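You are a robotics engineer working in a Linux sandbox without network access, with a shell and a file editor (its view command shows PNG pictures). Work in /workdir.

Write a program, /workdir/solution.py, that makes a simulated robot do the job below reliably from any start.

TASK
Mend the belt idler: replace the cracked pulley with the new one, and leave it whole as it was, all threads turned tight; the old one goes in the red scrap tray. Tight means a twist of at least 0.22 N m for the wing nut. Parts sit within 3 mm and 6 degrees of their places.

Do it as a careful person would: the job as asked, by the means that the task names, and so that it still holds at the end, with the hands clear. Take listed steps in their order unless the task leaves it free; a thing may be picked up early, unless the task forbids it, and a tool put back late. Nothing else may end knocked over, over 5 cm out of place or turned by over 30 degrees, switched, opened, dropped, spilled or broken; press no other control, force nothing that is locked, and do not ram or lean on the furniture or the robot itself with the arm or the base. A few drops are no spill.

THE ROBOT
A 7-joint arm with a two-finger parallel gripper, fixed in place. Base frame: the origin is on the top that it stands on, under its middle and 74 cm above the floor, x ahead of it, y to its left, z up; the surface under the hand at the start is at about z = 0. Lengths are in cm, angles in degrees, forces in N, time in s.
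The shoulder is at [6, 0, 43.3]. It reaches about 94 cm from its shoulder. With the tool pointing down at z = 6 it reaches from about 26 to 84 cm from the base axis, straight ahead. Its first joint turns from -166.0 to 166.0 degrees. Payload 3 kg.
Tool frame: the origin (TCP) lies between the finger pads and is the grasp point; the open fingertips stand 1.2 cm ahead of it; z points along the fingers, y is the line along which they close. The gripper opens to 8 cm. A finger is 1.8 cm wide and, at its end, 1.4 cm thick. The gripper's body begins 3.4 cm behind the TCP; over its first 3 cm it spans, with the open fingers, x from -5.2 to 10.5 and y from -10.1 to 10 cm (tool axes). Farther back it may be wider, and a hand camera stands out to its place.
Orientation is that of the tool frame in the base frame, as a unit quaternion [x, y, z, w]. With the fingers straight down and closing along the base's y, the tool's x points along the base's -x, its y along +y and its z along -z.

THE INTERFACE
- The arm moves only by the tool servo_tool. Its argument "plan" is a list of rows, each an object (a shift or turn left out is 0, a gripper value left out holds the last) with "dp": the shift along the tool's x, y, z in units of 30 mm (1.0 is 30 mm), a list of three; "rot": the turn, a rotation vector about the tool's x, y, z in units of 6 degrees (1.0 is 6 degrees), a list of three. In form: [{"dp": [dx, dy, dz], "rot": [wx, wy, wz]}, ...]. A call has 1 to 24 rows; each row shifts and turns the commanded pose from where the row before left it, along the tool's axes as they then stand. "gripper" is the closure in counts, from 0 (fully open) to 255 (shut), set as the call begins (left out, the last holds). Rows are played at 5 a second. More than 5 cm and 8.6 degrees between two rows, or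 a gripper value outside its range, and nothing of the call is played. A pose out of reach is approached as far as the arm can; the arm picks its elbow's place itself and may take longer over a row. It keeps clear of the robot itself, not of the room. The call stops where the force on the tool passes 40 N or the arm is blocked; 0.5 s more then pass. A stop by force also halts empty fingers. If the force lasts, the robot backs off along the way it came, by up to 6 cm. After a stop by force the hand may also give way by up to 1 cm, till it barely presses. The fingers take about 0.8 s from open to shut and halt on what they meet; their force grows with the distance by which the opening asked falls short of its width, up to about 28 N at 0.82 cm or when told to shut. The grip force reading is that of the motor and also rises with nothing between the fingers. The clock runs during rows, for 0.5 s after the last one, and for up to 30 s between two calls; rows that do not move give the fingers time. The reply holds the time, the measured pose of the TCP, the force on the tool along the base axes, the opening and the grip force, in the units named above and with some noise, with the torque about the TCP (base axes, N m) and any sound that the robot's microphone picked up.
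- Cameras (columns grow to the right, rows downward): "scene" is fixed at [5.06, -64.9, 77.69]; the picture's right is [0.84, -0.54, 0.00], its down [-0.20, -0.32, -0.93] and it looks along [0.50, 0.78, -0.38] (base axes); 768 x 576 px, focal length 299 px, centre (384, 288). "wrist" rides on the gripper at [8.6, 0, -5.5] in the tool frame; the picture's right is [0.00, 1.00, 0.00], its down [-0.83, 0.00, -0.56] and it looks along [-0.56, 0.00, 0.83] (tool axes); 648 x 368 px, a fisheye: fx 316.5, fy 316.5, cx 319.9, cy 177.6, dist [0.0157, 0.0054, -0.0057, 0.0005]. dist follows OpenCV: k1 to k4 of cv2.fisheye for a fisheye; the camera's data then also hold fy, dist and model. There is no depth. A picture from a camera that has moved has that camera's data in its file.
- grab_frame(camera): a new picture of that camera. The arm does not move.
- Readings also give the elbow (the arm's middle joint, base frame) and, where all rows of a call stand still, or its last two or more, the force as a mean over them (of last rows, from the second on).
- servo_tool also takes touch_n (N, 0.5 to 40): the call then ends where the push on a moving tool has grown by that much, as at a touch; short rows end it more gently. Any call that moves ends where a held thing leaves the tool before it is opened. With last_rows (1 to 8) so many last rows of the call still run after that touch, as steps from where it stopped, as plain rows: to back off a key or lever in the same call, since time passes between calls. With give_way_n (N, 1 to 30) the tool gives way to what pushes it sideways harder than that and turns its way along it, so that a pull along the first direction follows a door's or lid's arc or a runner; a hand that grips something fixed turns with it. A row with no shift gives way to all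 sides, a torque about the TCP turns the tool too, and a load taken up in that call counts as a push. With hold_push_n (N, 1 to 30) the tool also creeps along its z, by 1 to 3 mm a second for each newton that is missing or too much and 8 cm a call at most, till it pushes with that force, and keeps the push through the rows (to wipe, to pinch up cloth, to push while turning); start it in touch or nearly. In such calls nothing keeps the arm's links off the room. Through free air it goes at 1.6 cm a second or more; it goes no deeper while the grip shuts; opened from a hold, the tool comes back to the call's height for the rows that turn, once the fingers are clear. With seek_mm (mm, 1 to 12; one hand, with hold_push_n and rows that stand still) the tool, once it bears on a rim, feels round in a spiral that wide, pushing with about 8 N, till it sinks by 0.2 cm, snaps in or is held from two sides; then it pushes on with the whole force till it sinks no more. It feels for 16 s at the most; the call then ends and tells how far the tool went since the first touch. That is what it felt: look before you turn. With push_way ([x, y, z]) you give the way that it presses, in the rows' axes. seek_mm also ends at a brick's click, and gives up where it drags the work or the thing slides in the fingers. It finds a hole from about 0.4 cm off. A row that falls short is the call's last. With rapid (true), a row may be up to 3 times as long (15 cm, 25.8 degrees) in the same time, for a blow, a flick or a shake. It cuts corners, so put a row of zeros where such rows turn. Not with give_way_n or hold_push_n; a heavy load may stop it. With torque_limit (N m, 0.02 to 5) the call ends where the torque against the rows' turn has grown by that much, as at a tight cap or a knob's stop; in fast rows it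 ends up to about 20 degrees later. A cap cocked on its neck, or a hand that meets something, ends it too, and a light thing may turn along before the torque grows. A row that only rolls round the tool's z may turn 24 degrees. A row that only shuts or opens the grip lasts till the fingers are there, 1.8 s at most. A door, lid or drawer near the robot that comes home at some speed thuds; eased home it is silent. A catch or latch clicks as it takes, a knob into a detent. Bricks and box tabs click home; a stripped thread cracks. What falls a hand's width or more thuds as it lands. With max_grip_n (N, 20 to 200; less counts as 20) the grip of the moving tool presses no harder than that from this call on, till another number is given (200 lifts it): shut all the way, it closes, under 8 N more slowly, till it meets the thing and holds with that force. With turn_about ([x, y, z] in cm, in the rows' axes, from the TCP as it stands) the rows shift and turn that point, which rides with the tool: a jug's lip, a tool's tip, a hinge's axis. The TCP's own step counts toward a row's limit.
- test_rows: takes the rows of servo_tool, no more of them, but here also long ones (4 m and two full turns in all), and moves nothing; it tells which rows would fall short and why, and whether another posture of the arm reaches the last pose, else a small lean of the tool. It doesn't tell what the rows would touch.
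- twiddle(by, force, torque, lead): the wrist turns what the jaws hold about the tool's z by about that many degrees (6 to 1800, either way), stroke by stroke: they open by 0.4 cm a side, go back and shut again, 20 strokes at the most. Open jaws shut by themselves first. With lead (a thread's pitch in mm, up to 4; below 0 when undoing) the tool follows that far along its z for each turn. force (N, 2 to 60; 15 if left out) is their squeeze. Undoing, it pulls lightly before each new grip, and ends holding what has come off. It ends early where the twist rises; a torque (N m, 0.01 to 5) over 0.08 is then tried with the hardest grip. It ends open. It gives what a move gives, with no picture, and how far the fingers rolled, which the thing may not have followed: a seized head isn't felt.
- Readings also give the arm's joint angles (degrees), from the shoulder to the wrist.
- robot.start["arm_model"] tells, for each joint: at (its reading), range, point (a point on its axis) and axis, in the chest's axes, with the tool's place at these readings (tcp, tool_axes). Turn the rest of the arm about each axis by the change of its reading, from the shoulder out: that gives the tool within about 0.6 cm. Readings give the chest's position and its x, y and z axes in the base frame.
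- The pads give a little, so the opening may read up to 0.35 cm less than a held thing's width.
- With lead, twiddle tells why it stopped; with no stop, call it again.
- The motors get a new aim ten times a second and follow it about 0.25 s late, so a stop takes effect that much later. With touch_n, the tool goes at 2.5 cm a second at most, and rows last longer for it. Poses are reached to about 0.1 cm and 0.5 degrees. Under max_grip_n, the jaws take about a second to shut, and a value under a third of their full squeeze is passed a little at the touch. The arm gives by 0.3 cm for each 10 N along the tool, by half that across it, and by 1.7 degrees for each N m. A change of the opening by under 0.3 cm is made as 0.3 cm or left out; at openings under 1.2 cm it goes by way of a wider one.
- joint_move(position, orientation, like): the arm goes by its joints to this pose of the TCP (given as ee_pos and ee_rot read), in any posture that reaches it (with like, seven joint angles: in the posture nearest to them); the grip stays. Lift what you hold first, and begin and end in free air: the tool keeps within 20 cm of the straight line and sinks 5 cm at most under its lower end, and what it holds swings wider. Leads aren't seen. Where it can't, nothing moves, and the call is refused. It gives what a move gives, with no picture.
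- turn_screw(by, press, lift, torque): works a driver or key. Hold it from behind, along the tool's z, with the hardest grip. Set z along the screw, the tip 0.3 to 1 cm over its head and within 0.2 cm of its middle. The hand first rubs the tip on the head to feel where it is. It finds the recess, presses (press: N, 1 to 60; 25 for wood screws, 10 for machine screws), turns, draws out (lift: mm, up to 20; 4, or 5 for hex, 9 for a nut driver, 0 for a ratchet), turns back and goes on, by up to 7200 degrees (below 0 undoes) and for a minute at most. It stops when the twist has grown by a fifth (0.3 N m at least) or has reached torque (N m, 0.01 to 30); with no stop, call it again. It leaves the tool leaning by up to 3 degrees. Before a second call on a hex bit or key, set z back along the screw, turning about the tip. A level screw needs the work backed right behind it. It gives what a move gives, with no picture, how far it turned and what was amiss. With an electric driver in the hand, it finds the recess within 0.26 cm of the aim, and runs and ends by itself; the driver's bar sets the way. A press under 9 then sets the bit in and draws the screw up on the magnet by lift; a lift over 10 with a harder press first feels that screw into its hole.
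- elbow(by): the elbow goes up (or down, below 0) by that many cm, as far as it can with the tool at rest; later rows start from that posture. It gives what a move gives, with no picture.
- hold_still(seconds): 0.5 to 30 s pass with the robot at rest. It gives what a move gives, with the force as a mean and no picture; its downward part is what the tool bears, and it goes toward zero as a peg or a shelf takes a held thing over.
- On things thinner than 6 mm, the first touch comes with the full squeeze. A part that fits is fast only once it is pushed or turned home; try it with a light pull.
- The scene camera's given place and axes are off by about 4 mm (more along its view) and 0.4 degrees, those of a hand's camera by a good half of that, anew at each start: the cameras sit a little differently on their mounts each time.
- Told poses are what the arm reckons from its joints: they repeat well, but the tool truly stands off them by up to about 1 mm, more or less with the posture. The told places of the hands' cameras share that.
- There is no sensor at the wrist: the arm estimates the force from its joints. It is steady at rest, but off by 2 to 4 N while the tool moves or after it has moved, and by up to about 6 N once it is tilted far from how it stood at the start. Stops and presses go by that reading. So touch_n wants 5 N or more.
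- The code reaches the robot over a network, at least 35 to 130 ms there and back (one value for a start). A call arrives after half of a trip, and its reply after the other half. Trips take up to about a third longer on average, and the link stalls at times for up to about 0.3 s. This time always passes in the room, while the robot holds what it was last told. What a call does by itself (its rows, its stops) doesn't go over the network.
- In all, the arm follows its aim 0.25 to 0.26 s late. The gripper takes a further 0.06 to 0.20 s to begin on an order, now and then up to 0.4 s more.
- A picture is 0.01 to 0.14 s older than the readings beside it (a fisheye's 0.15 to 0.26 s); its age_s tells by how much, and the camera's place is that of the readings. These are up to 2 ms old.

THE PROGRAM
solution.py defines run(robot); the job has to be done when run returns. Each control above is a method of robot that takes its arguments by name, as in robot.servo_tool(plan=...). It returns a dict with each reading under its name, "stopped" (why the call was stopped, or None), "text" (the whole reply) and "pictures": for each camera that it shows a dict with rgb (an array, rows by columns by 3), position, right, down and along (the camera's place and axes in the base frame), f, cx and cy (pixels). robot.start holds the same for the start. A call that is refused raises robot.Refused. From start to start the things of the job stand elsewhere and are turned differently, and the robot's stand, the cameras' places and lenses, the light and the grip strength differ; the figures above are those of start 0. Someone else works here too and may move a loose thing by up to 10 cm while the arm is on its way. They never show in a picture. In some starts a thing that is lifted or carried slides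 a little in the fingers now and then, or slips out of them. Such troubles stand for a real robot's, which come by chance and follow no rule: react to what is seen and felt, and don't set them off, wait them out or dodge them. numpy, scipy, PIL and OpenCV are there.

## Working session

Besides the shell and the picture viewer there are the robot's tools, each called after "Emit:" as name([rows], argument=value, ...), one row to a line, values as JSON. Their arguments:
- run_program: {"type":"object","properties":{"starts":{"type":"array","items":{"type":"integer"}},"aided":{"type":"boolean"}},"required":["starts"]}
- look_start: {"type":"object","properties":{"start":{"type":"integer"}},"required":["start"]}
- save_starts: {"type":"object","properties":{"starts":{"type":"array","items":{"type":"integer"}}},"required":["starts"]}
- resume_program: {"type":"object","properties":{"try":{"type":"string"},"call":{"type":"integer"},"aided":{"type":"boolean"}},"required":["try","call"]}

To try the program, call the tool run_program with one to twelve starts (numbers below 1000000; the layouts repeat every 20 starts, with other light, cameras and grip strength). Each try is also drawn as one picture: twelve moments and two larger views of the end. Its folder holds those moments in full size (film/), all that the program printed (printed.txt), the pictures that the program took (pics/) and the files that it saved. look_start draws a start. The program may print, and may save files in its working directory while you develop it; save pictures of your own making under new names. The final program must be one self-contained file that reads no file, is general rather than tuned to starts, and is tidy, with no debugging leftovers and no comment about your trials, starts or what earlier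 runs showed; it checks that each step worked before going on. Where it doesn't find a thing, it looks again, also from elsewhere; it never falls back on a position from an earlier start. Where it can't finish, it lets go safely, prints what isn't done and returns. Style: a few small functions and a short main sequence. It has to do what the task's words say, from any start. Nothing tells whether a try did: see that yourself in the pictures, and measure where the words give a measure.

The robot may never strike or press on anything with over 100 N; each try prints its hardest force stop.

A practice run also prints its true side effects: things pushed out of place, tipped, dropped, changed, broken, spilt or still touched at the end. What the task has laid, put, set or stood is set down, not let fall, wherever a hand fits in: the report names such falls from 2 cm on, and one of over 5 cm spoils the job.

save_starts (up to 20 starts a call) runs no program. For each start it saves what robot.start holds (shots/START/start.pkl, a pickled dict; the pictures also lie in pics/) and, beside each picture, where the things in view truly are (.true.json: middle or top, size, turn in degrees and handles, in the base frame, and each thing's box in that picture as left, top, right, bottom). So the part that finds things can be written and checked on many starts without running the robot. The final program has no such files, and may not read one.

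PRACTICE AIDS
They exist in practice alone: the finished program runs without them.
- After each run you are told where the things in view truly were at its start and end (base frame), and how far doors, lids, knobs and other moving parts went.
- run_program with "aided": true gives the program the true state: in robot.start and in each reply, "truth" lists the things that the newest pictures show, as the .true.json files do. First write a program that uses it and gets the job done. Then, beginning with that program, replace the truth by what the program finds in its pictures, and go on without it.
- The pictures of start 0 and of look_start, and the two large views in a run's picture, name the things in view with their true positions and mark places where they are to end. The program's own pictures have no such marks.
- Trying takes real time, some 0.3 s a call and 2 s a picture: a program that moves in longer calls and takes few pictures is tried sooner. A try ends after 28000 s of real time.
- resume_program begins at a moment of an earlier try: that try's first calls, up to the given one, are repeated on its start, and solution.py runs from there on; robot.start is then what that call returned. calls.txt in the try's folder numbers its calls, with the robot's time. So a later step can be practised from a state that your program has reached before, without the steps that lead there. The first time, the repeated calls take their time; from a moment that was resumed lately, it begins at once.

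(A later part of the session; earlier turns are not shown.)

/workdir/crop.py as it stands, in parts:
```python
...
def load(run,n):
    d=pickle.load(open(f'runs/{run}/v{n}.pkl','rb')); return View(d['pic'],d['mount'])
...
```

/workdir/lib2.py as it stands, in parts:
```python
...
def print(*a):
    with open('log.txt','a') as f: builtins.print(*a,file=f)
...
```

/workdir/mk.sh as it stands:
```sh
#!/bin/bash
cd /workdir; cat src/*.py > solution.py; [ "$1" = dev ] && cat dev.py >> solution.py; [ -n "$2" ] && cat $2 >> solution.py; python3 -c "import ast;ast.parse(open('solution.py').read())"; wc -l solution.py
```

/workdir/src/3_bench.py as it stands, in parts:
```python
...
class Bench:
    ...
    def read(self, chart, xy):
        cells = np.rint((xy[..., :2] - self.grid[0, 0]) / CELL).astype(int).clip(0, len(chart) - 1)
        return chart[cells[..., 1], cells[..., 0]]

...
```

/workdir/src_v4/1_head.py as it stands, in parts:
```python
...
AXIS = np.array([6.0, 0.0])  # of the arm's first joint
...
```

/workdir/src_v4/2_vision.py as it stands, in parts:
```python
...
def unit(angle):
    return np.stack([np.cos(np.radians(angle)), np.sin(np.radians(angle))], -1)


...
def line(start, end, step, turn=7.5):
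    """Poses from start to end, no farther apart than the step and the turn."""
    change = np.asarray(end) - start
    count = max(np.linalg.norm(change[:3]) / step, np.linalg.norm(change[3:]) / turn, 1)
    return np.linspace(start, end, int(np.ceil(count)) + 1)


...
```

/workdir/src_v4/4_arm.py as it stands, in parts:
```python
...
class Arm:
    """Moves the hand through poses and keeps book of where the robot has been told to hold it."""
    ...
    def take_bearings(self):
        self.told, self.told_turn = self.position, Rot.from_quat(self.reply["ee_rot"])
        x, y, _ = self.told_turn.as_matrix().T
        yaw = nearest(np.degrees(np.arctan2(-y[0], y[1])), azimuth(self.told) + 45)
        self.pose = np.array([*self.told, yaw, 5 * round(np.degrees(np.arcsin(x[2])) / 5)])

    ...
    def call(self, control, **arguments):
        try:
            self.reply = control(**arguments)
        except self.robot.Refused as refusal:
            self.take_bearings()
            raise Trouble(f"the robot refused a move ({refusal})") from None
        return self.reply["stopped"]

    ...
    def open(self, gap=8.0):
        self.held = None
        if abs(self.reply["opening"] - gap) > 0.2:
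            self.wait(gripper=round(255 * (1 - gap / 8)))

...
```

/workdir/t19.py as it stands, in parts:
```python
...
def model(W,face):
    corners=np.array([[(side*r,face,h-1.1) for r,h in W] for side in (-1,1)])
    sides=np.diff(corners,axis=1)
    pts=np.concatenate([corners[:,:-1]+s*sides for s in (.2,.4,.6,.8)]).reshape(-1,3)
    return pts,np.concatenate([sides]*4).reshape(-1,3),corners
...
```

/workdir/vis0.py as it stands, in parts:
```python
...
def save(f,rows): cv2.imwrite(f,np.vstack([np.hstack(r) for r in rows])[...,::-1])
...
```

Emit:
run_program(starts=[214,394,474,381], aided=true)

```text
start 214: the program ran to its end; ended at 9 s after 18 calls; force stops 0; side effects: none; picture: runs/059_start214/film.png
truly, at the start (base frame, cm): new pulley middle [3.0, 42.9, 1.3], turned 84.0 degrees; spacer collar middle [21.6, 58.3, 6.6], turned 45.0 degrees; wing nut middle [21.6, 58.3, 8.4], turned 45.0 degrees; cracked pulley middle [21.6, 58.3, 4.7], turned 45.0 degrees; red scrap tray top [35.9, 73.5, 0.4], turned 80.0 degrees; oil can middle [-46.0, 48.8, 7.9], turned 57.0 degrees
truly, at the end (base frame, cm): new pulley middle [3.0, 42.9, 1.3], turned 84.0 degrees; spacer collar middle [21.6, 58.3, 6.6], turned 45.0 degrees; wing nut middle [21.6, 58.3, 8.4], turned 45.0 degrees; cracked pulley middle [21.6, 58.3, 4.7], turned 45.0 degrees; red scrap tray top [35.9, 73.5, 0.4], turned 80.0 degrees; leaflet middle [1.4, 80.5, 13.3], turned 54.0 degrees
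up [-24, 51, 34] [10, -52, 96, 112, 55, 72, 86]
swing !! the hand did not get there (it fell short) [-3, 48, 34] [2, -88, 76, 130, 79, 100, 14]
straight [-3, 48, 34] [2, -88, 76, 130, 79, 100, 14]
look 70 90 !! the robot refused a move (it found no way there; nothing moved) [-3, 48, 34] [2, -88, 76, 130, 79, 100, 14]
look 70 150 !! the robot refused a move (it found no way there; nothing moved) [-3, 48, 34] [2, -88, 76, 130, 79, 100, 14]
look 70 40 !! the robot refused a move (it found no way there; nothing moved) [-3, 48, 34] [2, -88, 76, 130, 79, 100, 14]
look 95 90 !! the robot refused a move (it found no way there; nothing moved) [-3, 48, 34] [2, -88, 76, 130, 79, 100, 14]
look 95 150 !! the robot refused a move (it found no way there; nothing moved) [-3, 48, 34] [2, -88, 76, 130, 79, 100, 14]
look 95 40 !! the robot refused a move (it found no way there; nothing moved) [-3, 48, 34] [2, -88, 76, 130, 79, 100, 14]
look 110 90 !! the robot refused a move (it found no way there; nothing moved) [-3, 48, 34] [2, -88, 76, 130, 79, 100, 14]
look 110 150 !! the robot refused a move (it found no way there; nothing moved) [-3, 48, 34] [2, -88, 76, 130, 79, 100, 14]
look 110 40 !! the robot refused a move (it found no way there; nothing moved) [-3, 48, 34] [2, -88, 76, 130, 79, 100, 14]
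look 70 90 !! the robot refused a move (it found no way there; nothing moved) [-3, 48, 34] [2, -88, 76, 130, 79, 100, 14]
look 70 150 !! the robot refused a move (it found no way there; nothing moved) [-3, 48, 34] [2, -88, 76, 130, 79, 100, 14]
look 70 40 !! the robot refused a move (it found no way there; nothing moved) [-3, 48, 34] [2, -88, 76, 130, 79, 100, 14]

start 394: the program ran to its end; ended at 52 s after 39 calls; force stops 0; side effects: none; picture: runs/059_start394/film.png
truly, at the start (base frame, cm): new pulley middle [3.0, 42.9, 1.3], turned 84.0 degrees; spacer collar middle [21.6, 58.3, 6.6], turned 45.0 degrees; wing nut middle [21.6, 58.3, 8.4], turned 45.0 degrees; cracked pulley middle [21.6, 58.3, 4.7], turned 45.0 degrees; red scrap tray top [35.9, 73.5, 0.4], turned 80.0 degrees; oil can middle [-46.0, 48.8, 7.9], turned 57.0 degrees
truly, at the end (base frame, cm): new pulley middle [3.0, 42.9, 1.3], turned 84.0 degrees; spacer collar middle [21.6, 58.3, 6.6], turned 45.0 degrees; wing nut middle [21.6, 58.3, 8.4], turned 45.0 degrees; cracked pulley middle [21.6, 58.3, 4.7], turned 45.0 degrees; red scrap tray top [35.9, 73.5, 0.4], turned 80.0 degrees
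up [-18, 42, 34] [30, 57, 98, 133, -60, 74, -198]
swing [22, 45, 34] [-26, 32, 98, 136, -39, 56, -59]
straight [22, 45, 34] [-53, 8, 123, 138, -9, 46, -81]
look 70 90 [17, 47, 43] [80, -7, 5, 127, -25, 69, -65]
look 70 150 [19, 44, 43] [86, -24, -9, 149, -30, 38, -122]
look 70 40 [21, 50, 43] [38, 12, 44, 104, -19, 90, -23]
look 95 90 [-4, 47, 43] [104, -8, 6, 127, -25, 69, -64]
look 95 150 [-1, 45, 43] [100, -24, 1, 149, -24, 36, -127]
look 95 40 [-2, 52, 43] [67, 11, 39, 105, -18, 90, -24]
look 110 90 !! the robot refused a move (it found no way there; nothing moved) [-2, 52, 43] [67, 11, 39, 105, -18, 90, -24]
look 110 150 !! the robot refused a move (it found no way there; nothing moved) [-2, 52, 43] [67, 11, 39, 105, -18, 90, -24]
look 110 40 [-15, 48, 43] [76, 12, 47, 104, -20, 90, -22]
look 70 90 [17, 47, 43] [81, -8, 4, 127, -26, 69, -64]
look 70 150 [19, 44, 43] [84, -24, -7, 149, -29, 38, -123]
look 70 40 [21, 50, 43] [38, 12, 44, 105, -19, 90, -23]

start 474: the program ran to its end; ended at 8 s after 18 calls; force stops 0; side effects: none; picture: runs/059_start474/film.png
truly, at the start (base frame, cm): new pulley middle [3.0, 42.9, 1.3], turned 84.0 degrees; spacer collar middle [21.6, 58.3, 6.6], turned 45.0 degrees; wing nut middle [21.6, 58.3, 8.4], turned 45.0 degrees; cracked pulley middle [21.6, 58.3, 4.7], turned 45.0 degrees; red scrap tray top [35.9, 73.5, 0.4], turned 80.0 degrees; oil can middle [-46.0, 48.8, 7.9], turned 57.0 degrees
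truly, at the end (base frame, cm): new pulley middle [3.0, 42.9, 1.3], turned 84.0 degrees; spacer collar middle [21.6, 58.3, 6.6], turned 45.0 degrees; wing nut middle [21.6, 58.3, 8.4], turned 45.0 degrees; cracked pulley middle [21.6, 58.3, 4.7], turned 45.0 degrees; red scrap tray top [35.9, 73.5, 0.4], turned 80.0 degrees
up [-9, 32, 33] [49, -59, 68, 156, 58, 71, 72]
swing !! the hand did not get there (it fell short) [-3, 35, 33] [28, -83, 72, 153, 70, 92, 39]
straight [-3, 35, 33] [28, -83, 72, 153, 70, 92, 39]
look 70 90 !! the robot refused a move (it found no way there; nothing moved) [-3, 35, 33] [28, -83, 72, 153, 70, 92, 39]
look 70 150 !! the robot refused a move (it found no way there; nothing moved) [-3, 35, 33] [28, -83, 72, 153, 70, 92, 39]
look 70 40 !! the robot refused a move (it found no way there; nothing moved) [-3, 35, 33] [28, -83, 72, 153, 70, 92, 39]
look 95 90 !! the robot refused a move (it found no way there; nothing moved) [-3, 35, 33] [28, -83, 72, 153, 70, 92, 39]
look 95 150 !! the robot refused a move (it found no way there; nothing moved) [-3, 35, 33] [28, -83, 72, 153, 70, 92, 39]
look 95 40 !! the robot refused a move (it found no way there; nothing moved) [-3, 35, 33] [28, -83, 72, 153, 70, 92, 39]
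look 110 90 !! the robot refused a move (it found no way there; nothing moved) [-3, 35, 33] [28, -83, 72, 153, 70, 92, 39]
look 110 150 !! the robot refused a move (it found no way there; nothing moved) [-3, 35, 33] [28, -83, 72, 153, 70, 92, 39]
look 110 40 !! the robot refused a move (it found no way there; nothing moved) [-3, 35, 33] [28, -83, 72, 153, 70, 92, 39]
look 70 90 !! the robot refused a move (it found no way there; nothing moved) [-3, 35, 33] [28, -83, 72, 153, 70, 92, 39]
look 70 150 !! the robot refused a move (it found no way there; nothing moved) [-3, 35, 33] [28, -83, 72, 153, 70, 92, 39]
look 70 40 !! the robot refused a move (it found no way there; nothing moved) [-3, 35, 33] [28, -83, 72, 153, 70, 92, 39]

start 381: the program ran to its end; ended at 44 s after 38 calls; force stops 0; side effects: none; picture: runs/059_start381/film.png
truly, at the start (base frame, cm): new pulley middle [6.2, 35.8, 1.3], turned -36.0 degrees; spacer collar middle [21.6, 51.3, 6.6], turned 45.0 degrees; wing nut middle [21.6, 51.3, 8.4], turned 45.0 degrees; cracked pulley middle [21.6, 51.3, 4.7], turned 45.0 degrees; red scrap tray top [43.2, 56.2, 0.4], turned 85.0 degrees; leaflet middle [1.8, 69.8, 13.3], turned 54.0 degrees
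truly, at the end (base frame, cm): new pulley middle [6.2, 35.8, 1.3], turned -36.0 degrees; spacer collar middle [21.6, 51.3, 6.6], turned 45.0 degrees; wing nut middle [21.6, 51.3, 8.4], turned 45.0 degrees; cracked pulley middle [21.6, 51.3, 4.7], turned 45.0 degrees; red scrap tray top [43.2, 56.2, 0.4], turned 85.0 degrees; leaflet middle [1.8, 69.8, 13.3], turned 54.0 degrees
up [-10, 51, 33] [127, 5, -20, 128, 3, 47, 105]
swing [22, 45, 33] [111, -4, -41, 139, -4, 45, -41]
straight [22, 45, 33] [111, -4, -41, 139, -4, 45, -40]
look 70 90 [17, 47, 43] [61, -8, 23, 128, -23, 68, -66]
look 70 150 [19, 44, 43] [74, -24, 2, 149, -24, 36, -127]
look 70 40 [21, 50, 43] [96, 9, -19, 105, -10, 88, -30]
look 95 90 [-4, 47, 43] [109, -8, 1, 127, -26, 69, -64]
look 95 150 [-1, 46, 43] [99, -24, 2, 149, -24, 36, -127]
look 95 40 [-2, 52, 43] [115, 9, -12, 105, -11, 88, -30]
look 110 90 !! the robot refused a move (it found no way there; nothing moved) [-2, 52, 43] [115, 9, -12, 105, -11, 88, -30]
look 110 150 !! the robot refused a move (it found no way there; nothing moved) [-2, 52, 43] [115, 9, -12, 105, -11, 88, -30]
look 110 40 [-15, 48, 43] [121, 9, -2, 105, -12, 88, -28]
look 70 90 [17, 47, 43] [61, -8, 23, 127, -23, 68, -66]
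look 70 150 [19, 44, 43] [73, -24, 3, 149, -23, 36, -128]
look 70 40 [20, 50, 43] [98, 9, -20, 105, -10, 88, -30]
```

```bash
cd /workdir && python3 - <<'E'
import pickle,numpy as np
from PIL import Image
ims=[]
for n in (214,474,394,0,16,9):
    d=pickle.load(open(f'shots/{n}/start.pkl','rb')); p=d['pictures']['scene']; print(n,np.round(p['position'],1),np.round(p['along'],2),p['rgb'].shape)
    ims.append(np.array(Image.fromarray(p['rgb']).resize((640,480))))
Image.fromarray(np.vstack([np.hstack(ims[:3]),np.hstack(ims[3:])])).save('pics/a.png')
E
```

```text
214 [39.9 50.  77.6] [-0.51  0.23 -0.83] (576, 768, 3)
474 [39.9 65.  77.6] [-0.51 -0.02 -0.86] (576, 768, 3)
394 [22.  64.9 77.6] [ 0.17 -0.56 -0.81] (576, 768, 3)
0 [  5.1 -64.9  77.7] [ 0.5   0.78 -0.38] (576, 768, 3)
16 [ 40.  -64.9  61.6] [ 0.05  0.61 -0.79] (576, 768, 3)
9 [40.  50.  61.6] [-0.32  0.14 -0.94] (576, 768, 3)
```

View /workdir/pics/a.png

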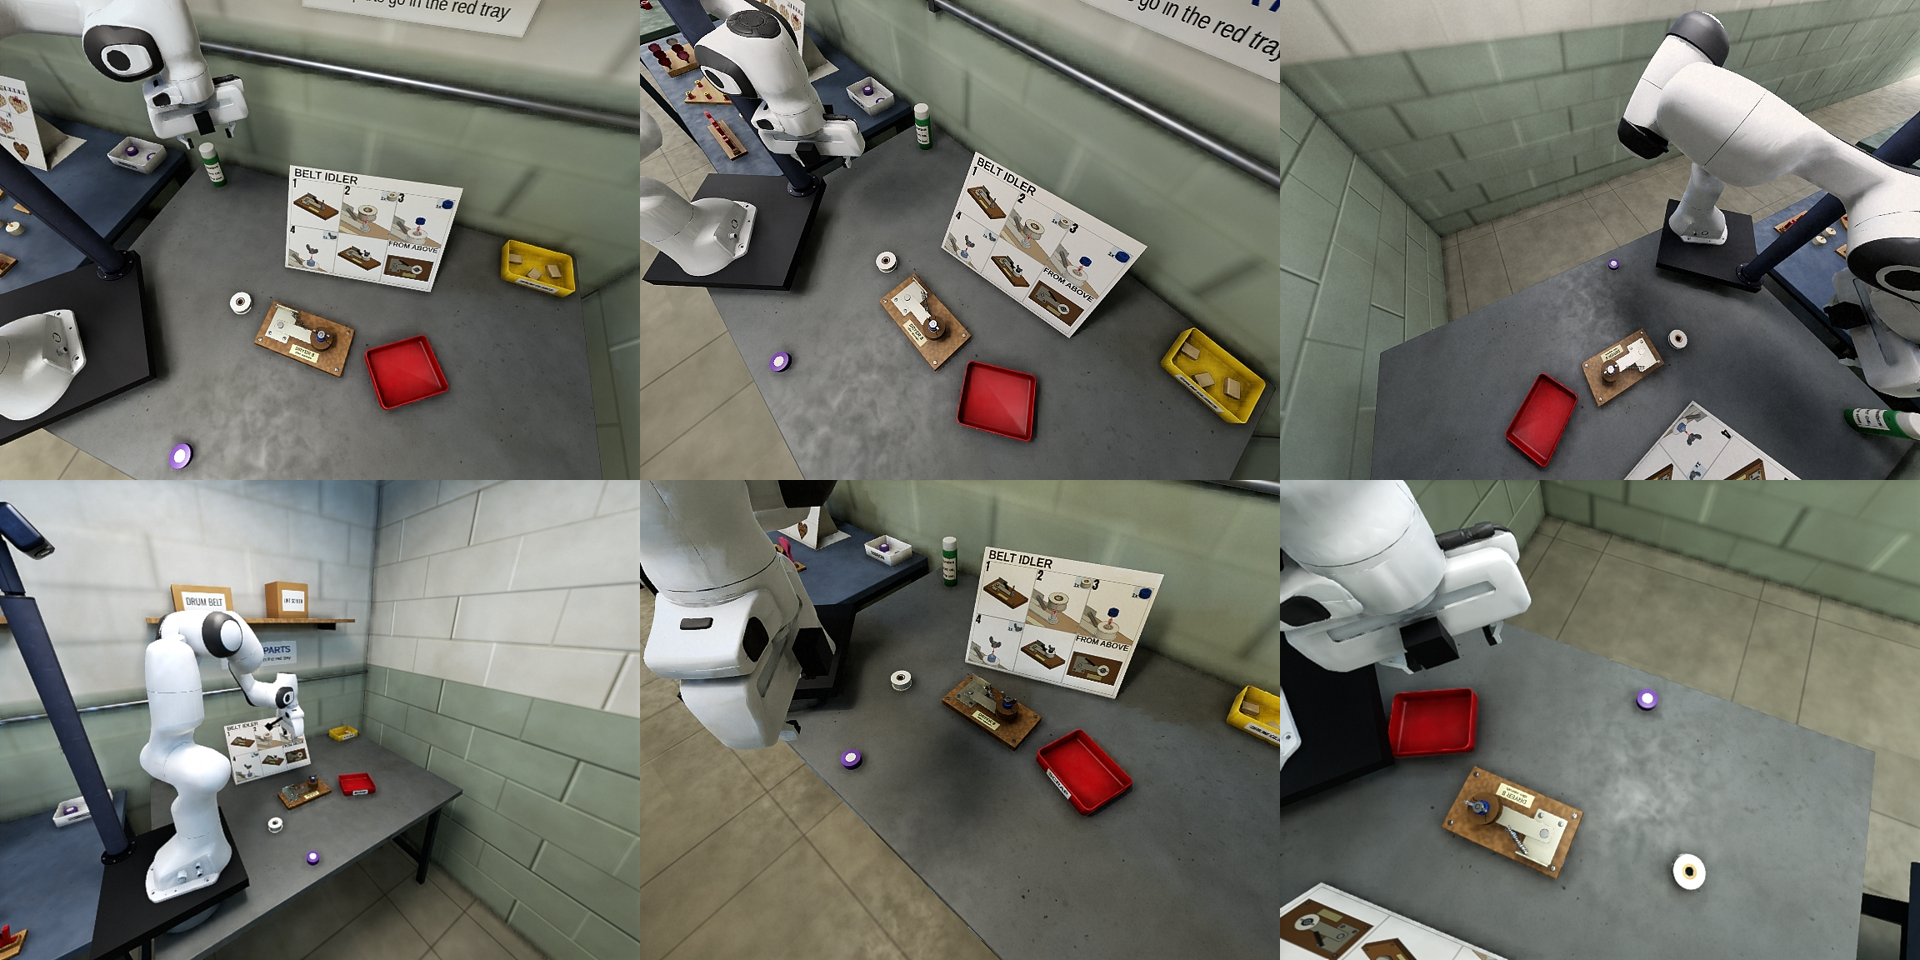

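```bash
cd /workdir && cat > t33.py <<'E'
import pickle,numpy as np
from scipy.spatial.transform import Rotation as Rot
def ray(n,u,v):
    p=pickle.load(open(f'shots/{n}/start.pkl','rb'))['pictures']['scene']
    d=np.array(p['along'])+(u*1.2-p['cx'])/p['f']*np.array(p['right'])+(v*1.2-p['cy'])/p['f']*np.array(p['down'])
    return np.array(p['position']),d/np.linalg.norm(d)
rs=[ray(214,118,262),ray(474,803-640,186),ray(394,1750-1280,274),ray(0,118,850-480)]
A=sum(np.eye(3)-np.outer(d,d) for o,d in rs); b=sum((np.eye(3)-np.outer(d,d))@o for o,d in rs); m=np.linalg.solve(A,b); print('foot',m.round(1))
for name,(u,v) in dict(top=(20,598-480),dev_lo=(52,555-480),dev_hi=(8,505-480)).items():
    o,d=ray(0,u,v); t=(m[1]-o[1])/d[1]; print(name,(o+t*d).round(1))
def chain(model,q):
    pts=np.array([*model['point'],model['tcp']],float); ax=np.array(model['axis'],float)
    for i,ch in enumerate(np.array(q)-model['at']):
        R=Rot.from_rotvec(ax[i]*ch,degrees=True); pts[i+1:]=pts[i]+R.apply(pts[i+1:]-pts[i]); ax=R.apply(ax)*(np.arange(7)>i)[:,None]+ax*(np.arange(7)<=i)[:,None]
    return pts+[0,0,43.3]
W=[(135,-10,45,125,0,65,-45),(135,-25,45,55,0,0,-45),(135,-25,-75,55,0,0,-45),(60,-10,0,125,0,65,-45)]
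for n in (214,474):
    d=pickle.load(open(f'shots/{n}/start.pkl','rb')); q=d['joint angles']; print(n,[k for k in d if 'chest' in k])
    for w in W:
        for qq in np.linspace(q,w,7)[1:]:
            P=chain(d['arm_model'],qq); L=np.vstack([np.linspace(a,b,10) for a,b in zip(P,P[1:])]); L2=L[L[:,2]<120]
            print(' ',qq.round().astype(int),'tcp',P[-1].round(),'elbow',P[3].round(),'mast %.0f'%np.linalg.norm(L2[:,:2]-m[:2],axis=1).min())
        q=w
E
python3 t33.py
```

```text
foot [-17.1  17.5  10.4]
top [-16.1  17.5  81.7]
dev_lo [-8.8 17.5 90.1]
dev_hi [-12.6  17.5  97.8]
214 ['chest position', 'chest axes']
  [ 31 -45  88 114  46  71  64] tcp [-33.  42.  41.] elbow [-17.  -4.  66.] mast 8
  [ 52 -38  79 117  37  70  42] tcp [-38.  33.  46.] elbow [-12.  -9.  69.] mast 11
  [ 73 -31  71 119  28  68  20] tcp [-41.  24.  49.] elbow [ -6. -11.  72.] mast 13
  [ 93 -24  62 121  18  67  -1] tcp [-43.  16.  50.] elbow [ -1. -10.  74.] mast 16
  [114 -17  54 123   9  66 -23] tcp [-44.   8.  48.] elbow [ 2. -7. 75.] mast 18
  [135 -10  45 125   0  65 -45] tcp [-44.   0.  44.] elbow [ 2. -4. 75.] mast 21
  [135 -12  45 113   0  54 -45] tcp [-52.  -2.  58.] elbow [ 3. -5. 75.] mast 22
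  [135 -15  45 102   0  43 -45] tcp [-56.  -5.  75.] elbow [ 4. -6. 75.] mast 24
  [135 -18  45  90   0  32 -45] tcp [-54.  -9.  92.] elbow [ 5. -7. 75.] mast 26
  [135 -20  45  78   0  22 -45] tcp [-45. -15. 109.] elbow [ 6. -8. 75.] mast 29
  [135 -22  45  67   0  11 -45] tcp [-32. -20. 121.] elbow [ 7. -9. 75.] mast 29
  [135 -25  45  55   0   0 -45] tcp [-15. -26. 129.] elbow [  8. -10.  74.] mast 29
  [135 -25  25  55   0   0 -45] tcp [-11. -11. 133.] elbow [ 8. -7. 75.] mast 28
  [135 -25   5  55   0   0 -45] tcp [ -3.   3. 135.] elbow [10. -5. 75.] mast 23
  [135 -25 -15  55   0   0 -45] tcp [  9.  14. 134.] elbow [12. -3. 75.] mast 27
  [135 -25 -35  55   0   0 -45] tcp [ 24.  20. 132.] elbow [14. -2. 75.] mast 29
  [135 -25 -55  55   0   0 -45] tcp [ 40.  21. 127.] elbow [17. -2. 74.] mast 29
  [135 -25 -75  55   0   0 -45] tcp [ 54.  16. 120.] elbow [20. -2. 73.] mast 29
  [122 -22 -62  67   0  11 -45] tcp [ 50.  27. 116.] elbow [17. -3. 74.] mast 29
  [110 -20 -50  78   0  22 -45] tcp [ 46.  38. 107.] elbow [14. -3. 75.] mast 29
  [ 98 -18 -38  90   0  32 -45] tcp [42. 46. 94.] elbow [11. -3. 75.] mast 29
  [ 85 -15 -25 102   0  43 -45] tcp [39. 50. 78.] elbow [ 9. -1. 76.] mast 29
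  [ 72 -12 -12 113   0  54 -45] tcp [35. 49. 61.] elbow [ 8.  0. 76.] mast 29
  [ 60 -10   0 125   0  65 -45] tcp [31. 43. 46.] elbow [ 7.  2. 76.] mast 29
474 ['chest position', 'chest axes']
  [ 62 -42  70 153  50  58  54] tcp [-19.  29.  31.] elbow [-10. -13.  69.] mast 0
  [ 77 -36  65 147  40  60  34] tcp [-27.  24.  34.] elbow [ -5. -13.  71.] mast 6
  [ 91 -29  60 142  30  61  14] tcp [-33.  18.  37.] elbow [ -1. -12.  73.] mast 11
  [106 -23  55 136  20  62  -6] tcp [-37.  12.  40.] elbow [ 2. -9. 74.] mast 15
  [120 -16  50 131  10  64 -25] tcp [-41.   6.  42.] elbow [ 2. -7. 75.] mast 18
  [135 -10  45 125   0  65 -45] tcp [-44.   0.  44.] elbow [ 2. -4. 75.] mast 21
  [135 -12  45 113   0  54 -45] tcp [-52.  -2.  58.] elbow [ 3. -5. 75.] mast 22
  [135 -15  45 102   0  43 -45] tcp [-56.  -5.  75.] elbow [ 4. -6. 75.] mast 24
  [135 -18  45  90   0  32 -45] tcp [-54.  -9.  92.] elbow [ 5. -7. 75.] mast 26
  [135 -20  45  78   0  22 -45] tcp [-45. -15. 109.] elbow [ 6. -8. 75.] mast 29
  [135 -22  45  67   0  11 -45] tcp [-32. -20. 121.] elbow [ 7. -9. 75.] mast 29
  [135 -25  45  55   0   0 -45] tcp [-15. -26. 129.] elbow [  8. -10.  74.] mast 29
  [135 -25  25  55   0   0 -45] tcp [-11. -11. 133.] elbow [ 8. -7. 75.] mast 28
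  [135 -25   5  55   0   0 -45] tcp [ -3.   3. 135.] elbow [10. -5. 75.] mast 23
  [135 -25 -15  55   0   0 -45] tcp [  9.  14. 134.] elbow [12. -3. 75.] mast 27
  [135 -25 -35  55   0   0 -45] tcp [ 24.  20. 132.] elbow [14. -2. 75.] mast 29
  [135 -25 -55  55   0   0 -45] tcp [ 40.  21. 127.] elbow [17. -2. 74.] mast 29
  [135 -25 -75  55   0   0 -45] tcp [ 54.  16. 120.] elbow [20. -2. 73.] mast 29
  [122 -22 -62  67   0  11 -45] tcp [ 50.  27. 116.] elbow [17. -3. 74.] mast 29
  [110 -20 -50  78   0  22 -45] tcp [ 46.  38. 107.] elbow [14. -3. 75.] mast 29
  [ 98 -18 -38  90   0  32 -45] tcp [42. 46. 94.] elbow [11. -3. 75.] mast 29
  [ 85 -15 -25 102   0  43 -45] tcp [39. 50. 78.] elbow [ 9. -1. 76.] mast 29
  [ 72 -12 -12 113   0  54 -45] tcp [35. 49. 61.] elbow [ 8.  0. 76.] mast 29
  [ 60 -10   0 125   0  65 -45] tcp [31. 43. 46.] elbow [ 7.  2. 76.] mast 29
```

```bash
cd /workdir && cat > t34.py <<'E'
exec(open('t33.py').read().split("W=[")[0])
from PIL import Image,ImageDraw
for n,qs in ((214,[None,[2,-88,76,130,79,100,14]]),(474,[None,[28,-83,72,153,70,92,39]]),(394,[None]),(381,[None]),(454,[None]),(14,[None])):
    d=pickle.load(open(f'shots/{n}/start.pkl','rb'))
    for q in qs:
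        P=chain(d['arm_model'],q or d['joint angles']); print(n,P[[2,3,4,6,7]].round().astype(int).tolist(), d['chest position'])
ims=[]
for n in (214,474,394,381,454,0):
    d=pickle.load(open(f'shots/{n}/start.pkl','rb')); p=d['pictures']['scene']; im=Image.fromarray(p['rgb']); dr=ImageDraw.Draw(im)
    def px(x):
        r=np.array(x)-p['position']; z=r@p['along']; return (p['cx']+p['f']*(r@p['right'])/z,p['cy']+p['f']*(r@p['down'])/z)
    dr.line([px([-17,17.5,z]) for z in (10,30,50,60)],fill='red',width=2)
    dr.line([px(x) for x in chain(d['arm_model'],d['joint angles'])],fill='lime',width=2)
    ims.append(np.array(im.resize((600,450))))
Image.fromarray(np.vstack([np.hstack(ims[:3]),np.hstack(ims[3:])])).save('pics/a.png')
E
python3 t34.py
```

```text
foot [-17.1  17.5  10.4]
top [-16.1  17.5  81.7]
dev_lo [-8.8 17.5 90.1]
dev_hi [-12.6  17.5  97.8]
214 [[-18, -4, 63], [-20, 3, 62], [-25, 42, 55], [-24, 51, 44], [-24, 51, 34]] [-0.01, 0.01, 43.3]
214 [[-26, -1, 44], [-26, 7, 46], [-8, 41, 54], [-3, 48, 43], [-3, 48, 33]] [-0.01, 0.01, 43.3]
474 [[-10, -18, 64], [-15, -11, 66], [-12, 24, 48], [-9, 32, 38], [-9, 32, 28]] [-0.01, -0.01, 43.29]
474 [[-22, -15, 47], [-25, -8, 50], [-9, 28, 54], [-3, 35, 43], [-3, 35, 33]] [-0.01, -0.01, 43.29]
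394 [[29, 13, 60], [24, 20, 61], [-10, 39, 55], [-18, 42, 44], [-18, 42, 34]] [-0.02, 0.01, 43.29]
381 [[3, 4, 74], [0, 12, 73], [-8, 43, 50], [-10, 51, 39], [-10, 51, 29]] [-0.01, -0.0, 43.29]
454 [[6, -2, 75], [2, 6, 75], [-10, 34, 51], [-13, 42, 41], [-13, 42, 31]] [-0.0, -0.0, 43.3]
14 [[5, -3, 75], [4, 6, 75], [5, 38, 54], [5, 47, 43], [5, 47, 33]] [-0.0, 0.0, 43.3]
```

View /workdir/pics/a.png

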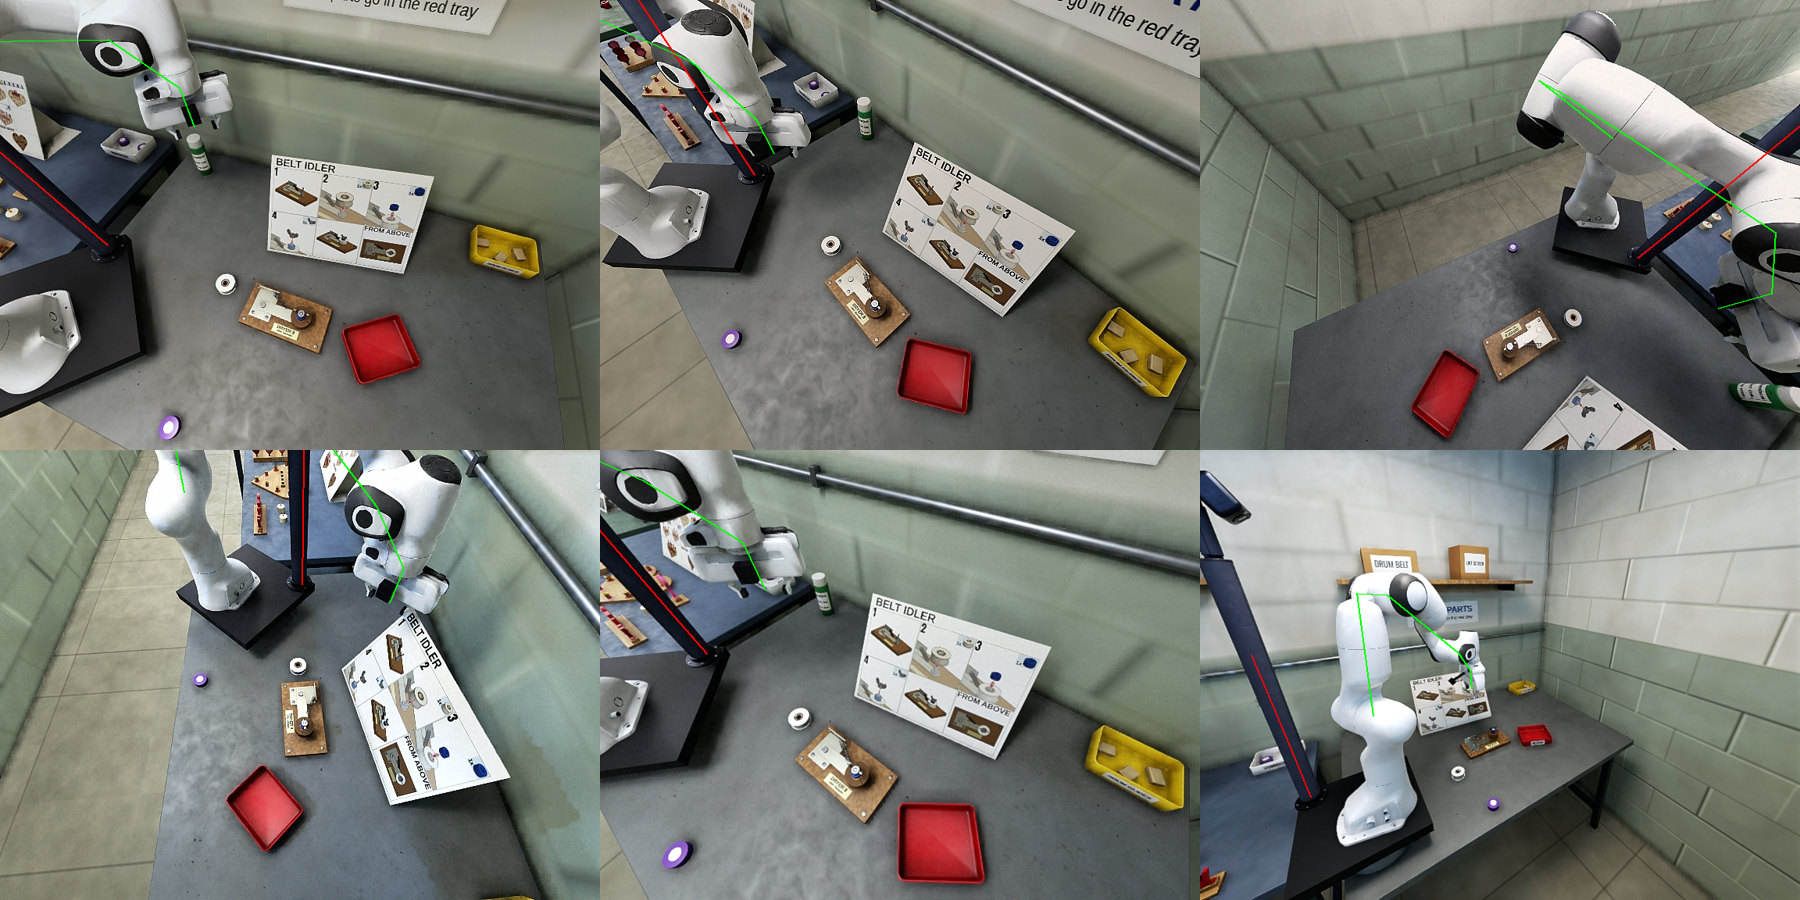

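Emit:
save_starts(starts=[481,483,494,501,503,514,521,523,534,541,543,554,561,563,574,581,583,594,601,603])

```text
shots/481: start.pkl, pics/000_scene.true.json, pics/000_wrist.true.json
shots/483: start.pkl, pics/000_scene.true.json, pics/000_wrist.true.json
shots/494: start.pkl, pics/000_scene.true.json, pics/000_wrist.true.json
shots/501: start.pkl, pics/000_scene.true.json, pics/000_wrist.true.json
shots/503: start.pkl, pics/000_scene.true.json, pics/000_wrist.true.json
shots/514: start.pkl, pics/000_scene.true.json, pics/000_wrist.true.json
shots/521: start.pkl, pics/000_scene.true.json, pics/000_wrist.true.json
shots/523: start.pkl, pics/000_scene.true.json, pics/000_wrist.true.json
shots/534: start.pkl, pics/000_scene.true.json, pics/000_wrist.true.json
shots/541: start.pkl, pics/000_scene.true.json, pics/000_wrist.true.json
shots/543: start.pkl, pics/000_scene.true.json, pics/000_wrist.true.json
shots/554: start.pkl, pics/000_scene.true.json, pics/000_wrist.true.json
shots/561: start.pkl, pics/000_scene.true.json, pics/000_wrist.true.json
shots/563: start.pkl, pics/000_scene.true.json, pics/000_wrist.true.json
shots/574: start.pkl, pics/000_scene.true.json, pics/000_wrist.true.json
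shots/581: start.pkl, pics/000_scene.true.json, pics/000_wrist.true.json
shots/583: start.pkl, pics/000_scene.true.json, pics/000_wrist.true.json
shots/594: start.pkl, pics/000_scene.true.json, pics/000_wrist.true.json
shots/601: start.pkl, pics/000_scene.true.json, pics/000_wrist.true.json
shots/603: start.pkl, pics/000_scene.true.json, pics/000_wrist.true.json
```

Emit:
save_starts(starts=[614,621,623,634,641,643,654,661,663,674,681,683,694,701,703,714,721,723,734,741])

```text
shots/614: start.pkl, pics/000_scene.true.json, pics/000_wrist.true.json
shots/621: start.pkl, pics/000_scene.true.json, pics/000_wrist.true.json
shots/623: start.pkl, pics/000_scene.true.json, pics/000_wrist.true.json
shots/634: start.pkl, pics/000_scene.true.json, pics/000_wrist.true.json
shots/641: start.pkl, pics/000_scene.true.json, pics/000_wrist.true.json
shots/643: start.pkl, pics/000_scene.true.json, pics/000_wrist.true.json
shots/654: start.pkl, pics/000_scene.true.json, pics/000_wrist.true.json
shots/661: start.pkl, pics/000_scene.true.json, pics/000_wrist.true.json
shots/663: start.pkl, pics/000_scene.true.json, pics/000_wrist.true.json
shots/674: start.pkl, pics/000_scene.true.json, pics/000_wrist.true.json
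shots/681: start.pkl, pics/000_scene.true.json, pics/000_wrist.true.json
shots/683: start.pkl, pics/000_scene.true.json, pics/000_wrist.true.json
shots/694: start.pkl, pics/000_scene.true.json, pics/000_wrist.true.json
shots/701: start.pkl, pics/000_scene.true.json, pics/000_wrist.true.json
shots/703: start.pkl, pics/000_scene.true.json, pics/000_wrist.true.json
shots/714: start.pkl, pics/000_scene.true.json, pics/000_wrist.true.json
shots/721: start.pkl, pics/000_scene.true.json, pics/000_wrist.true.json
shots/723: start.pkl, pics/000_scene.true.json, pics/000_wrist.true.json
shots/734: start.pkl, pics/000_scene.true.json, pics/000_wrist.true.json
shots/741: start.pkl, pics/000_scene.true.json, pics/000_wrist.true.json
```

Emit:
save_starts(starts=[743,754,761,763,774,781,783,794,801,803,814,821,823,834,841,843,854,861,863,874])

```text
shots/743: start.pkl, pics/000_scene.true.json, pics/000_wrist.true.json
shots/754: start.pkl, pics/000_scene.true.json, pics/000_wrist.true.json
shots/761: start.pkl, pics/000_scene.true.json, pics/000_wrist.true.json
shots/763: start.pkl, pics/000_scene.true.json, pics/000_wrist.true.json
shots/774: start.pkl, pics/000_scene.true.json, pics/000_wrist.true.json
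shots/781: start.pkl, pics/000_scene.true.json, pics/000_wrist.true.json
shots/783: start.pkl, pics/000_scene.true.json, pics/000_wrist.true.json
shots/794: start.pkl, pics/000_scene.true.json, pics/000_wrist.true.json
shots/801: start.pkl, pics/000_scene.true.json, pics/000_wrist.true.json
shots/803: start.pkl, pics/000_scene.true.json, pics/000_wrist.true.json
shots/814: start.pkl, pics/000_scene.true.json, pics/000_wrist.true.json
shots/821: start.pkl, pics/000_scene.true.json, pics/000_wrist.true.json
shots/823: start.pkl, pics/000_scene.true.json, pics/000_wrist.true.json
shots/834: start.pkl, pics/000_scene.true.json, pics/000_wrist.true.json
shots/841: start.pkl, pics/000_scene.true.json, pics/000_wrist.true.json
shots/843: start.pkl, pics/000_scene.true.json, pics/000_wrist.true.json
shots/854: start.pkl, pics/000_scene.true.json, pics/000_wrist.true.json
shots/861: start.pkl, pics/000_scene.true.json, pics/000_wrist.true.json
shots/863: start.pkl, pics/000_scene.true.json, pics/000_wrist.true.json
shots/874: start.pkl, pics/000_scene.true.json, pics/000_wrist.true.json
```

```bash
cd /workdir && python3 - <<'E'
import pickle,glob,re
import numpy as np
N=0
for f in sorted(glob.glob('shots/*/start.pkl'),key=lambda s:int(s.split('/')[1])):
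    n=int(f.split('/')[1])
    if n<200 or n%20 not in (1,3,14): continue
    N+=1
    d=pickle.load(open(f,'rb')); p=np.array(d['ee_pos']); az=np.degrees(np.arctan2(p[1],p[0]-6))
    if az>98 or abs(d['joint angles'][2])>45: print(n,n%20,'z %.0f r %.0f az %.0f'%(p[2],np.hypot(p[0]-6,p[1]),az),np.round(d['joint angles']).astype(int).tolist(),np.round(d['elbow']).astype(int).tolist())
print(N)
E
```

```text
214 14 z 34 r 59 az 121 [10, -52, 96, 112, 55, 72, 86] [-20, 3, 62]
303 3 z 38 r 40 az 100 [61, -28, 38, 150, 21, 55, 83] [-3, -6, 74]
363 3 z 29 r 52 az 106 [125, 7, -19, 132, 4, 41, 104] [2, 11, 74]
381 1 z 29 r 53 az 107 [127, 10, -20, 130, 5, 42, 104] [0, 12, 73]
394 14 z 34 r 48 az 120 [30, 57, 98, 133, -60, 74, -198] [24, 20, 61]
454 14 z 31 r 47 az 114 [78, -4, 36, 142, 3, 41, 112] [2, 6, 75]
474 14 z 28 r 36 az 115 [48, -48, 75, 158, 60, 57, 73] [-15, -11, 66]
501 1 z 28 r 44 az 101 [72, -3, 29, 147, 3, 36, 99] [4, 6, 75]
563 3 z 33 r 42 az 102 [50, -22, 54, 150, 24, 46, 84] [-4, -1, 74]
583 3 z 38 r 46 az 111 [81, -13, 30, 140, 8, 52, 105] [2, 0, 76]
601 1 z 34 r 47 az 108 [54, -9, 54, 139, 10, 47, 100] [0, 4, 75]
603 3 z 36 r 56 az 104 [123, 6, -20, 122, 3, 52, 102] [2, 11, 74]
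663 3 z 37 r 56 az 100 [119, 7, -19, 120, 3, 54, 98] [3, 11, 74]
674 14 z 36 r 51 az 121 [36, 55, 97, 126, -57, 75, -200] [22, 22, 62]
714 14 z 30 r 36 az 114 [49, -51, 70, 158, 57, 61, 73] [-15, -12, 66]
723 3 z 35 r 53 az 102 [102, 2, -1, 129, 0, 49, 102] [4, 9, 75]
734 14 z 31 r 36 az 114 [50, -50, 69, 158, 55, 61, 74] [-14, -12, 66]
763 3 z 32 r 56 az 112 [127, 9, -15, 124, 3, 47, 110] [0, 12, 73]
774 14 z 36 r 44 az 114 [104, -13, 9, 145, 3, 49, 112] [5, 0, 76]
781 1 z 32 r 51 az 115 [115, 2, -1, 134, 0, 44, 115] [2, 8, 75]
803 3 z 38 r 50 az 106 [44, -10, 61, 133, 11, 53, 98] [0, 4, 75]
823 3 z 35 r 58 az 114 [130, 10, -16, 118, 4, 52, 112] [-1, 12, 73]
861 1 z 38 r 50 az 110 [54, -7, 55, 132, 7, 53, 104] [1, 4, 75]
88
```

```bash
cd /workdir && cat > probe.py <<'E'

def bend(self, posture):
    model = self.robot.start["arm_model"]
    for angles in np.linspace(self.reply["joint angles"], posture, 5)[1:]:
        tcp, turn = np.array(model["tcp"]), Rot.from_matrix(np.transpose(model["tool_axes"]))
        for point, axis, change in reversed(list(zip(model["point"], model["axis"], angles - model["at"]))):
            swing = Rot.from_rotvec(np.multiply(axis, change), degrees=True)
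            tcp, turn = point + swing.apply(tcp - point), swing * turn
        self.call(self.robot.joint_move, position=(tcp + self.reply["chest position"]).tolist(), orientation=turn.as_quat().tolist(), like=angles.tolist())
        r=self.reply; _log(angles.round(),np.round(r['ee_pos']),np.round(r['joint angles']),r['stopped'])
    self.take_bearings()
def _log(*a):
    with open('log.txt','a') as f: print(*a,file=f)
def run(robot):
    arm=Arm(robot)
    def show(t):
        r=arm.reply; print(t,np.round(r['ee_pos']).astype(int).tolist(),np.round(r['joint angles']).astype(int).tolist())
    def attempt(t,f,*a,**k):
        try: f(*a,**k); show(t)
        except Trouble as e: show(t+' !! '+str(e)[:90])
    for w in [(30,-55,88,125,50,70,60),(135,-10,45,125,0,65,-45),(135,-25,45,55,0,0,-45),(135,-25,-75,55,0,0,-45),(60,-10,0,125,0,65,-45)]:
        attempt('bend',bend,arm,w)
    attempt('look',look_down,arm,AXIS+48*unit(70),90)
E
bash mk.sh x probe.py
```

```text
1162 solution.py
```

Emit:
run_program(starts=[214,474,714], aided=true)

```text
start 214: the program ran to its end; ended at 32 s after 23 calls; force stops 0; side effects: none; picture: runs/063_start214/film.png
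truly, at the start (base frame, cm): new pulley middle [3.0, 42.9, 1.3], turned 84.0 degrees; spacer collar middle [21.6, 58.3, 6.6], turned 45.0 degrees; wing nut middle [21.6, 58.3, 8.4], turned 45.0 degrees; cracked pulley middle [21.6, 58.3, 4.7], turned 45.0 degrees; red scrap tray top [35.9, 73.5, 0.4], turned 80.0 degrees; oil can middle [-46.0, 48.8, 7.9], turned 57.0 degrees
truly, at the end (base frame, cm): new pulley middle [3.0, 42.9, 1.3], turned 84.0 degrees; spacer collar middle [21.6, 58.3, 6.6], turned 45.0 degrees; wing nut middle [21.6, 58.3, 8.4], turned 45.0 degrees; cracked pulley middle [21.6, 58.3, 4.7], turned 45.0 degrees; red scrap tray top [35.9, 73.5, 0.4], turned 80.0 degrees
bend [-24, 42, 34] [30, -53, 88, 125, 49, 69, 61]
bend [-44, 0, 44] [133, -10, 47, 125, 0, 65, -45]
bend [-15, -26, 129] [134, -25, 45, 55, 2, 0, -47]
bend [54, 16, 120] [135, -25, -75, 55, 0, 0, -46]
bend [31, 43, 46] [59, -10, 1, 125, 0, 65, -45]
look [17, 47, 43] [43, -10, 40, 128, -20, 67, -69]

start 474: the program ran to its end; ended at 33 s after 23 calls; force stops 0; side effects: none; picture: runs/063_start474/film.png
truly, at the start (base frame, cm): new pulley middle [3.0, 42.9, 1.3], turned 84.0 degrees; spacer collar middle [21.6, 58.3, 6.6], turned 45.0 degrees; wing nut middle [21.6, 58.3, 8.4], turned 45.0 degrees; cracked pulley middle [21.6, 58.3, 4.7], turned 45.0 degrees; red scrap tray top [35.9, 73.5, 0.4], turned 80.0 degrees; oil can middle [-46.0, 48.8, 7.9], turned 57.0 degrees
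truly, at the end (base frame, cm): new pulley middle [3.0, 42.9, 1.3], turned 84.0 degrees; spacer collar middle [21.6, 58.3, 6.6], turned 45.0 degrees; wing nut middle [21.6, 58.3, 8.4], turned 45.0 degrees; cracked pulley middle [21.6, 58.3, 4.7], turned 45.0 degrees; red scrap tray top [35.9, 73.5, 0.4], turned 80.0 degrees
bend [-24, 42, 34] [30, -54, 88, 125, 49, 70, 61]
bend [-44, 0, 44] [132, -11, 48, 125, 1, 65, -46]
bend [-15, -26, 129] [134, -25, 45, 55, 2, 0, -47]
bend [54, 16, 120] [135, -25, -75, 55, 3, 0, -48]
bend [31, 43, 46] [58, -10, 2, 125, 0, 65, -45]
look [17, 47, 43] [114, -8, -28, 127, -30, 71, -61]

start 714: the program ran to its end; ended at 33 s after 23 calls; force stops 0; side effects: none; picture: runs/063_start714/film.png
truly, at the start (base frame, cm): new pulley middle [3.0, 42.9, 1.3], turned 84.0 degrees; spacer collar middle [21.6, 58.3, 6.6], turned 45.0 degrees; wing nut middle [21.6, 58.3, 8.4], turned 45.0 degrees; cracked pulley middle [21.6, 58.3, 4.7], turned 45.0 degrees; red scrap tray top [35.9, 73.5, 0.4], turned 80.0 degrees
truly, at the end (base frame, cm): new pulley middle [3.0, 42.9, 1.3], turned 84.0 degrees; spacer collar middle [21.6, 58.3, 6.6], turned 45.0 degrees; wing nut middle [21.6, 58.3, 8.4], turned 45.0 degrees; cracked pulley middle [21.6, 58.3, 4.7], turned 45.0 degrees; red scrap tray top [35.9, 73.5, 0.4], turned 80.0 degrees
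bend [-24, 42, 34] [30, -53, 88, 125, 49, 69, 61]
bend [-44, 0, 44] [132, -10, 48, 125, 0, 65, -46]
bend [-15, -26, 129] [135, -25, 45, 55, 1, 0, -46]
bend [54, 16, 120] [135, -24, -75, 55, 4, 0, -48]
bend [31, 43, 46] [58, -10, 1, 125, 0, 65, -45]
look [17, 47, 43] [44, -10, 39, 128, -20, 67, -69]
```

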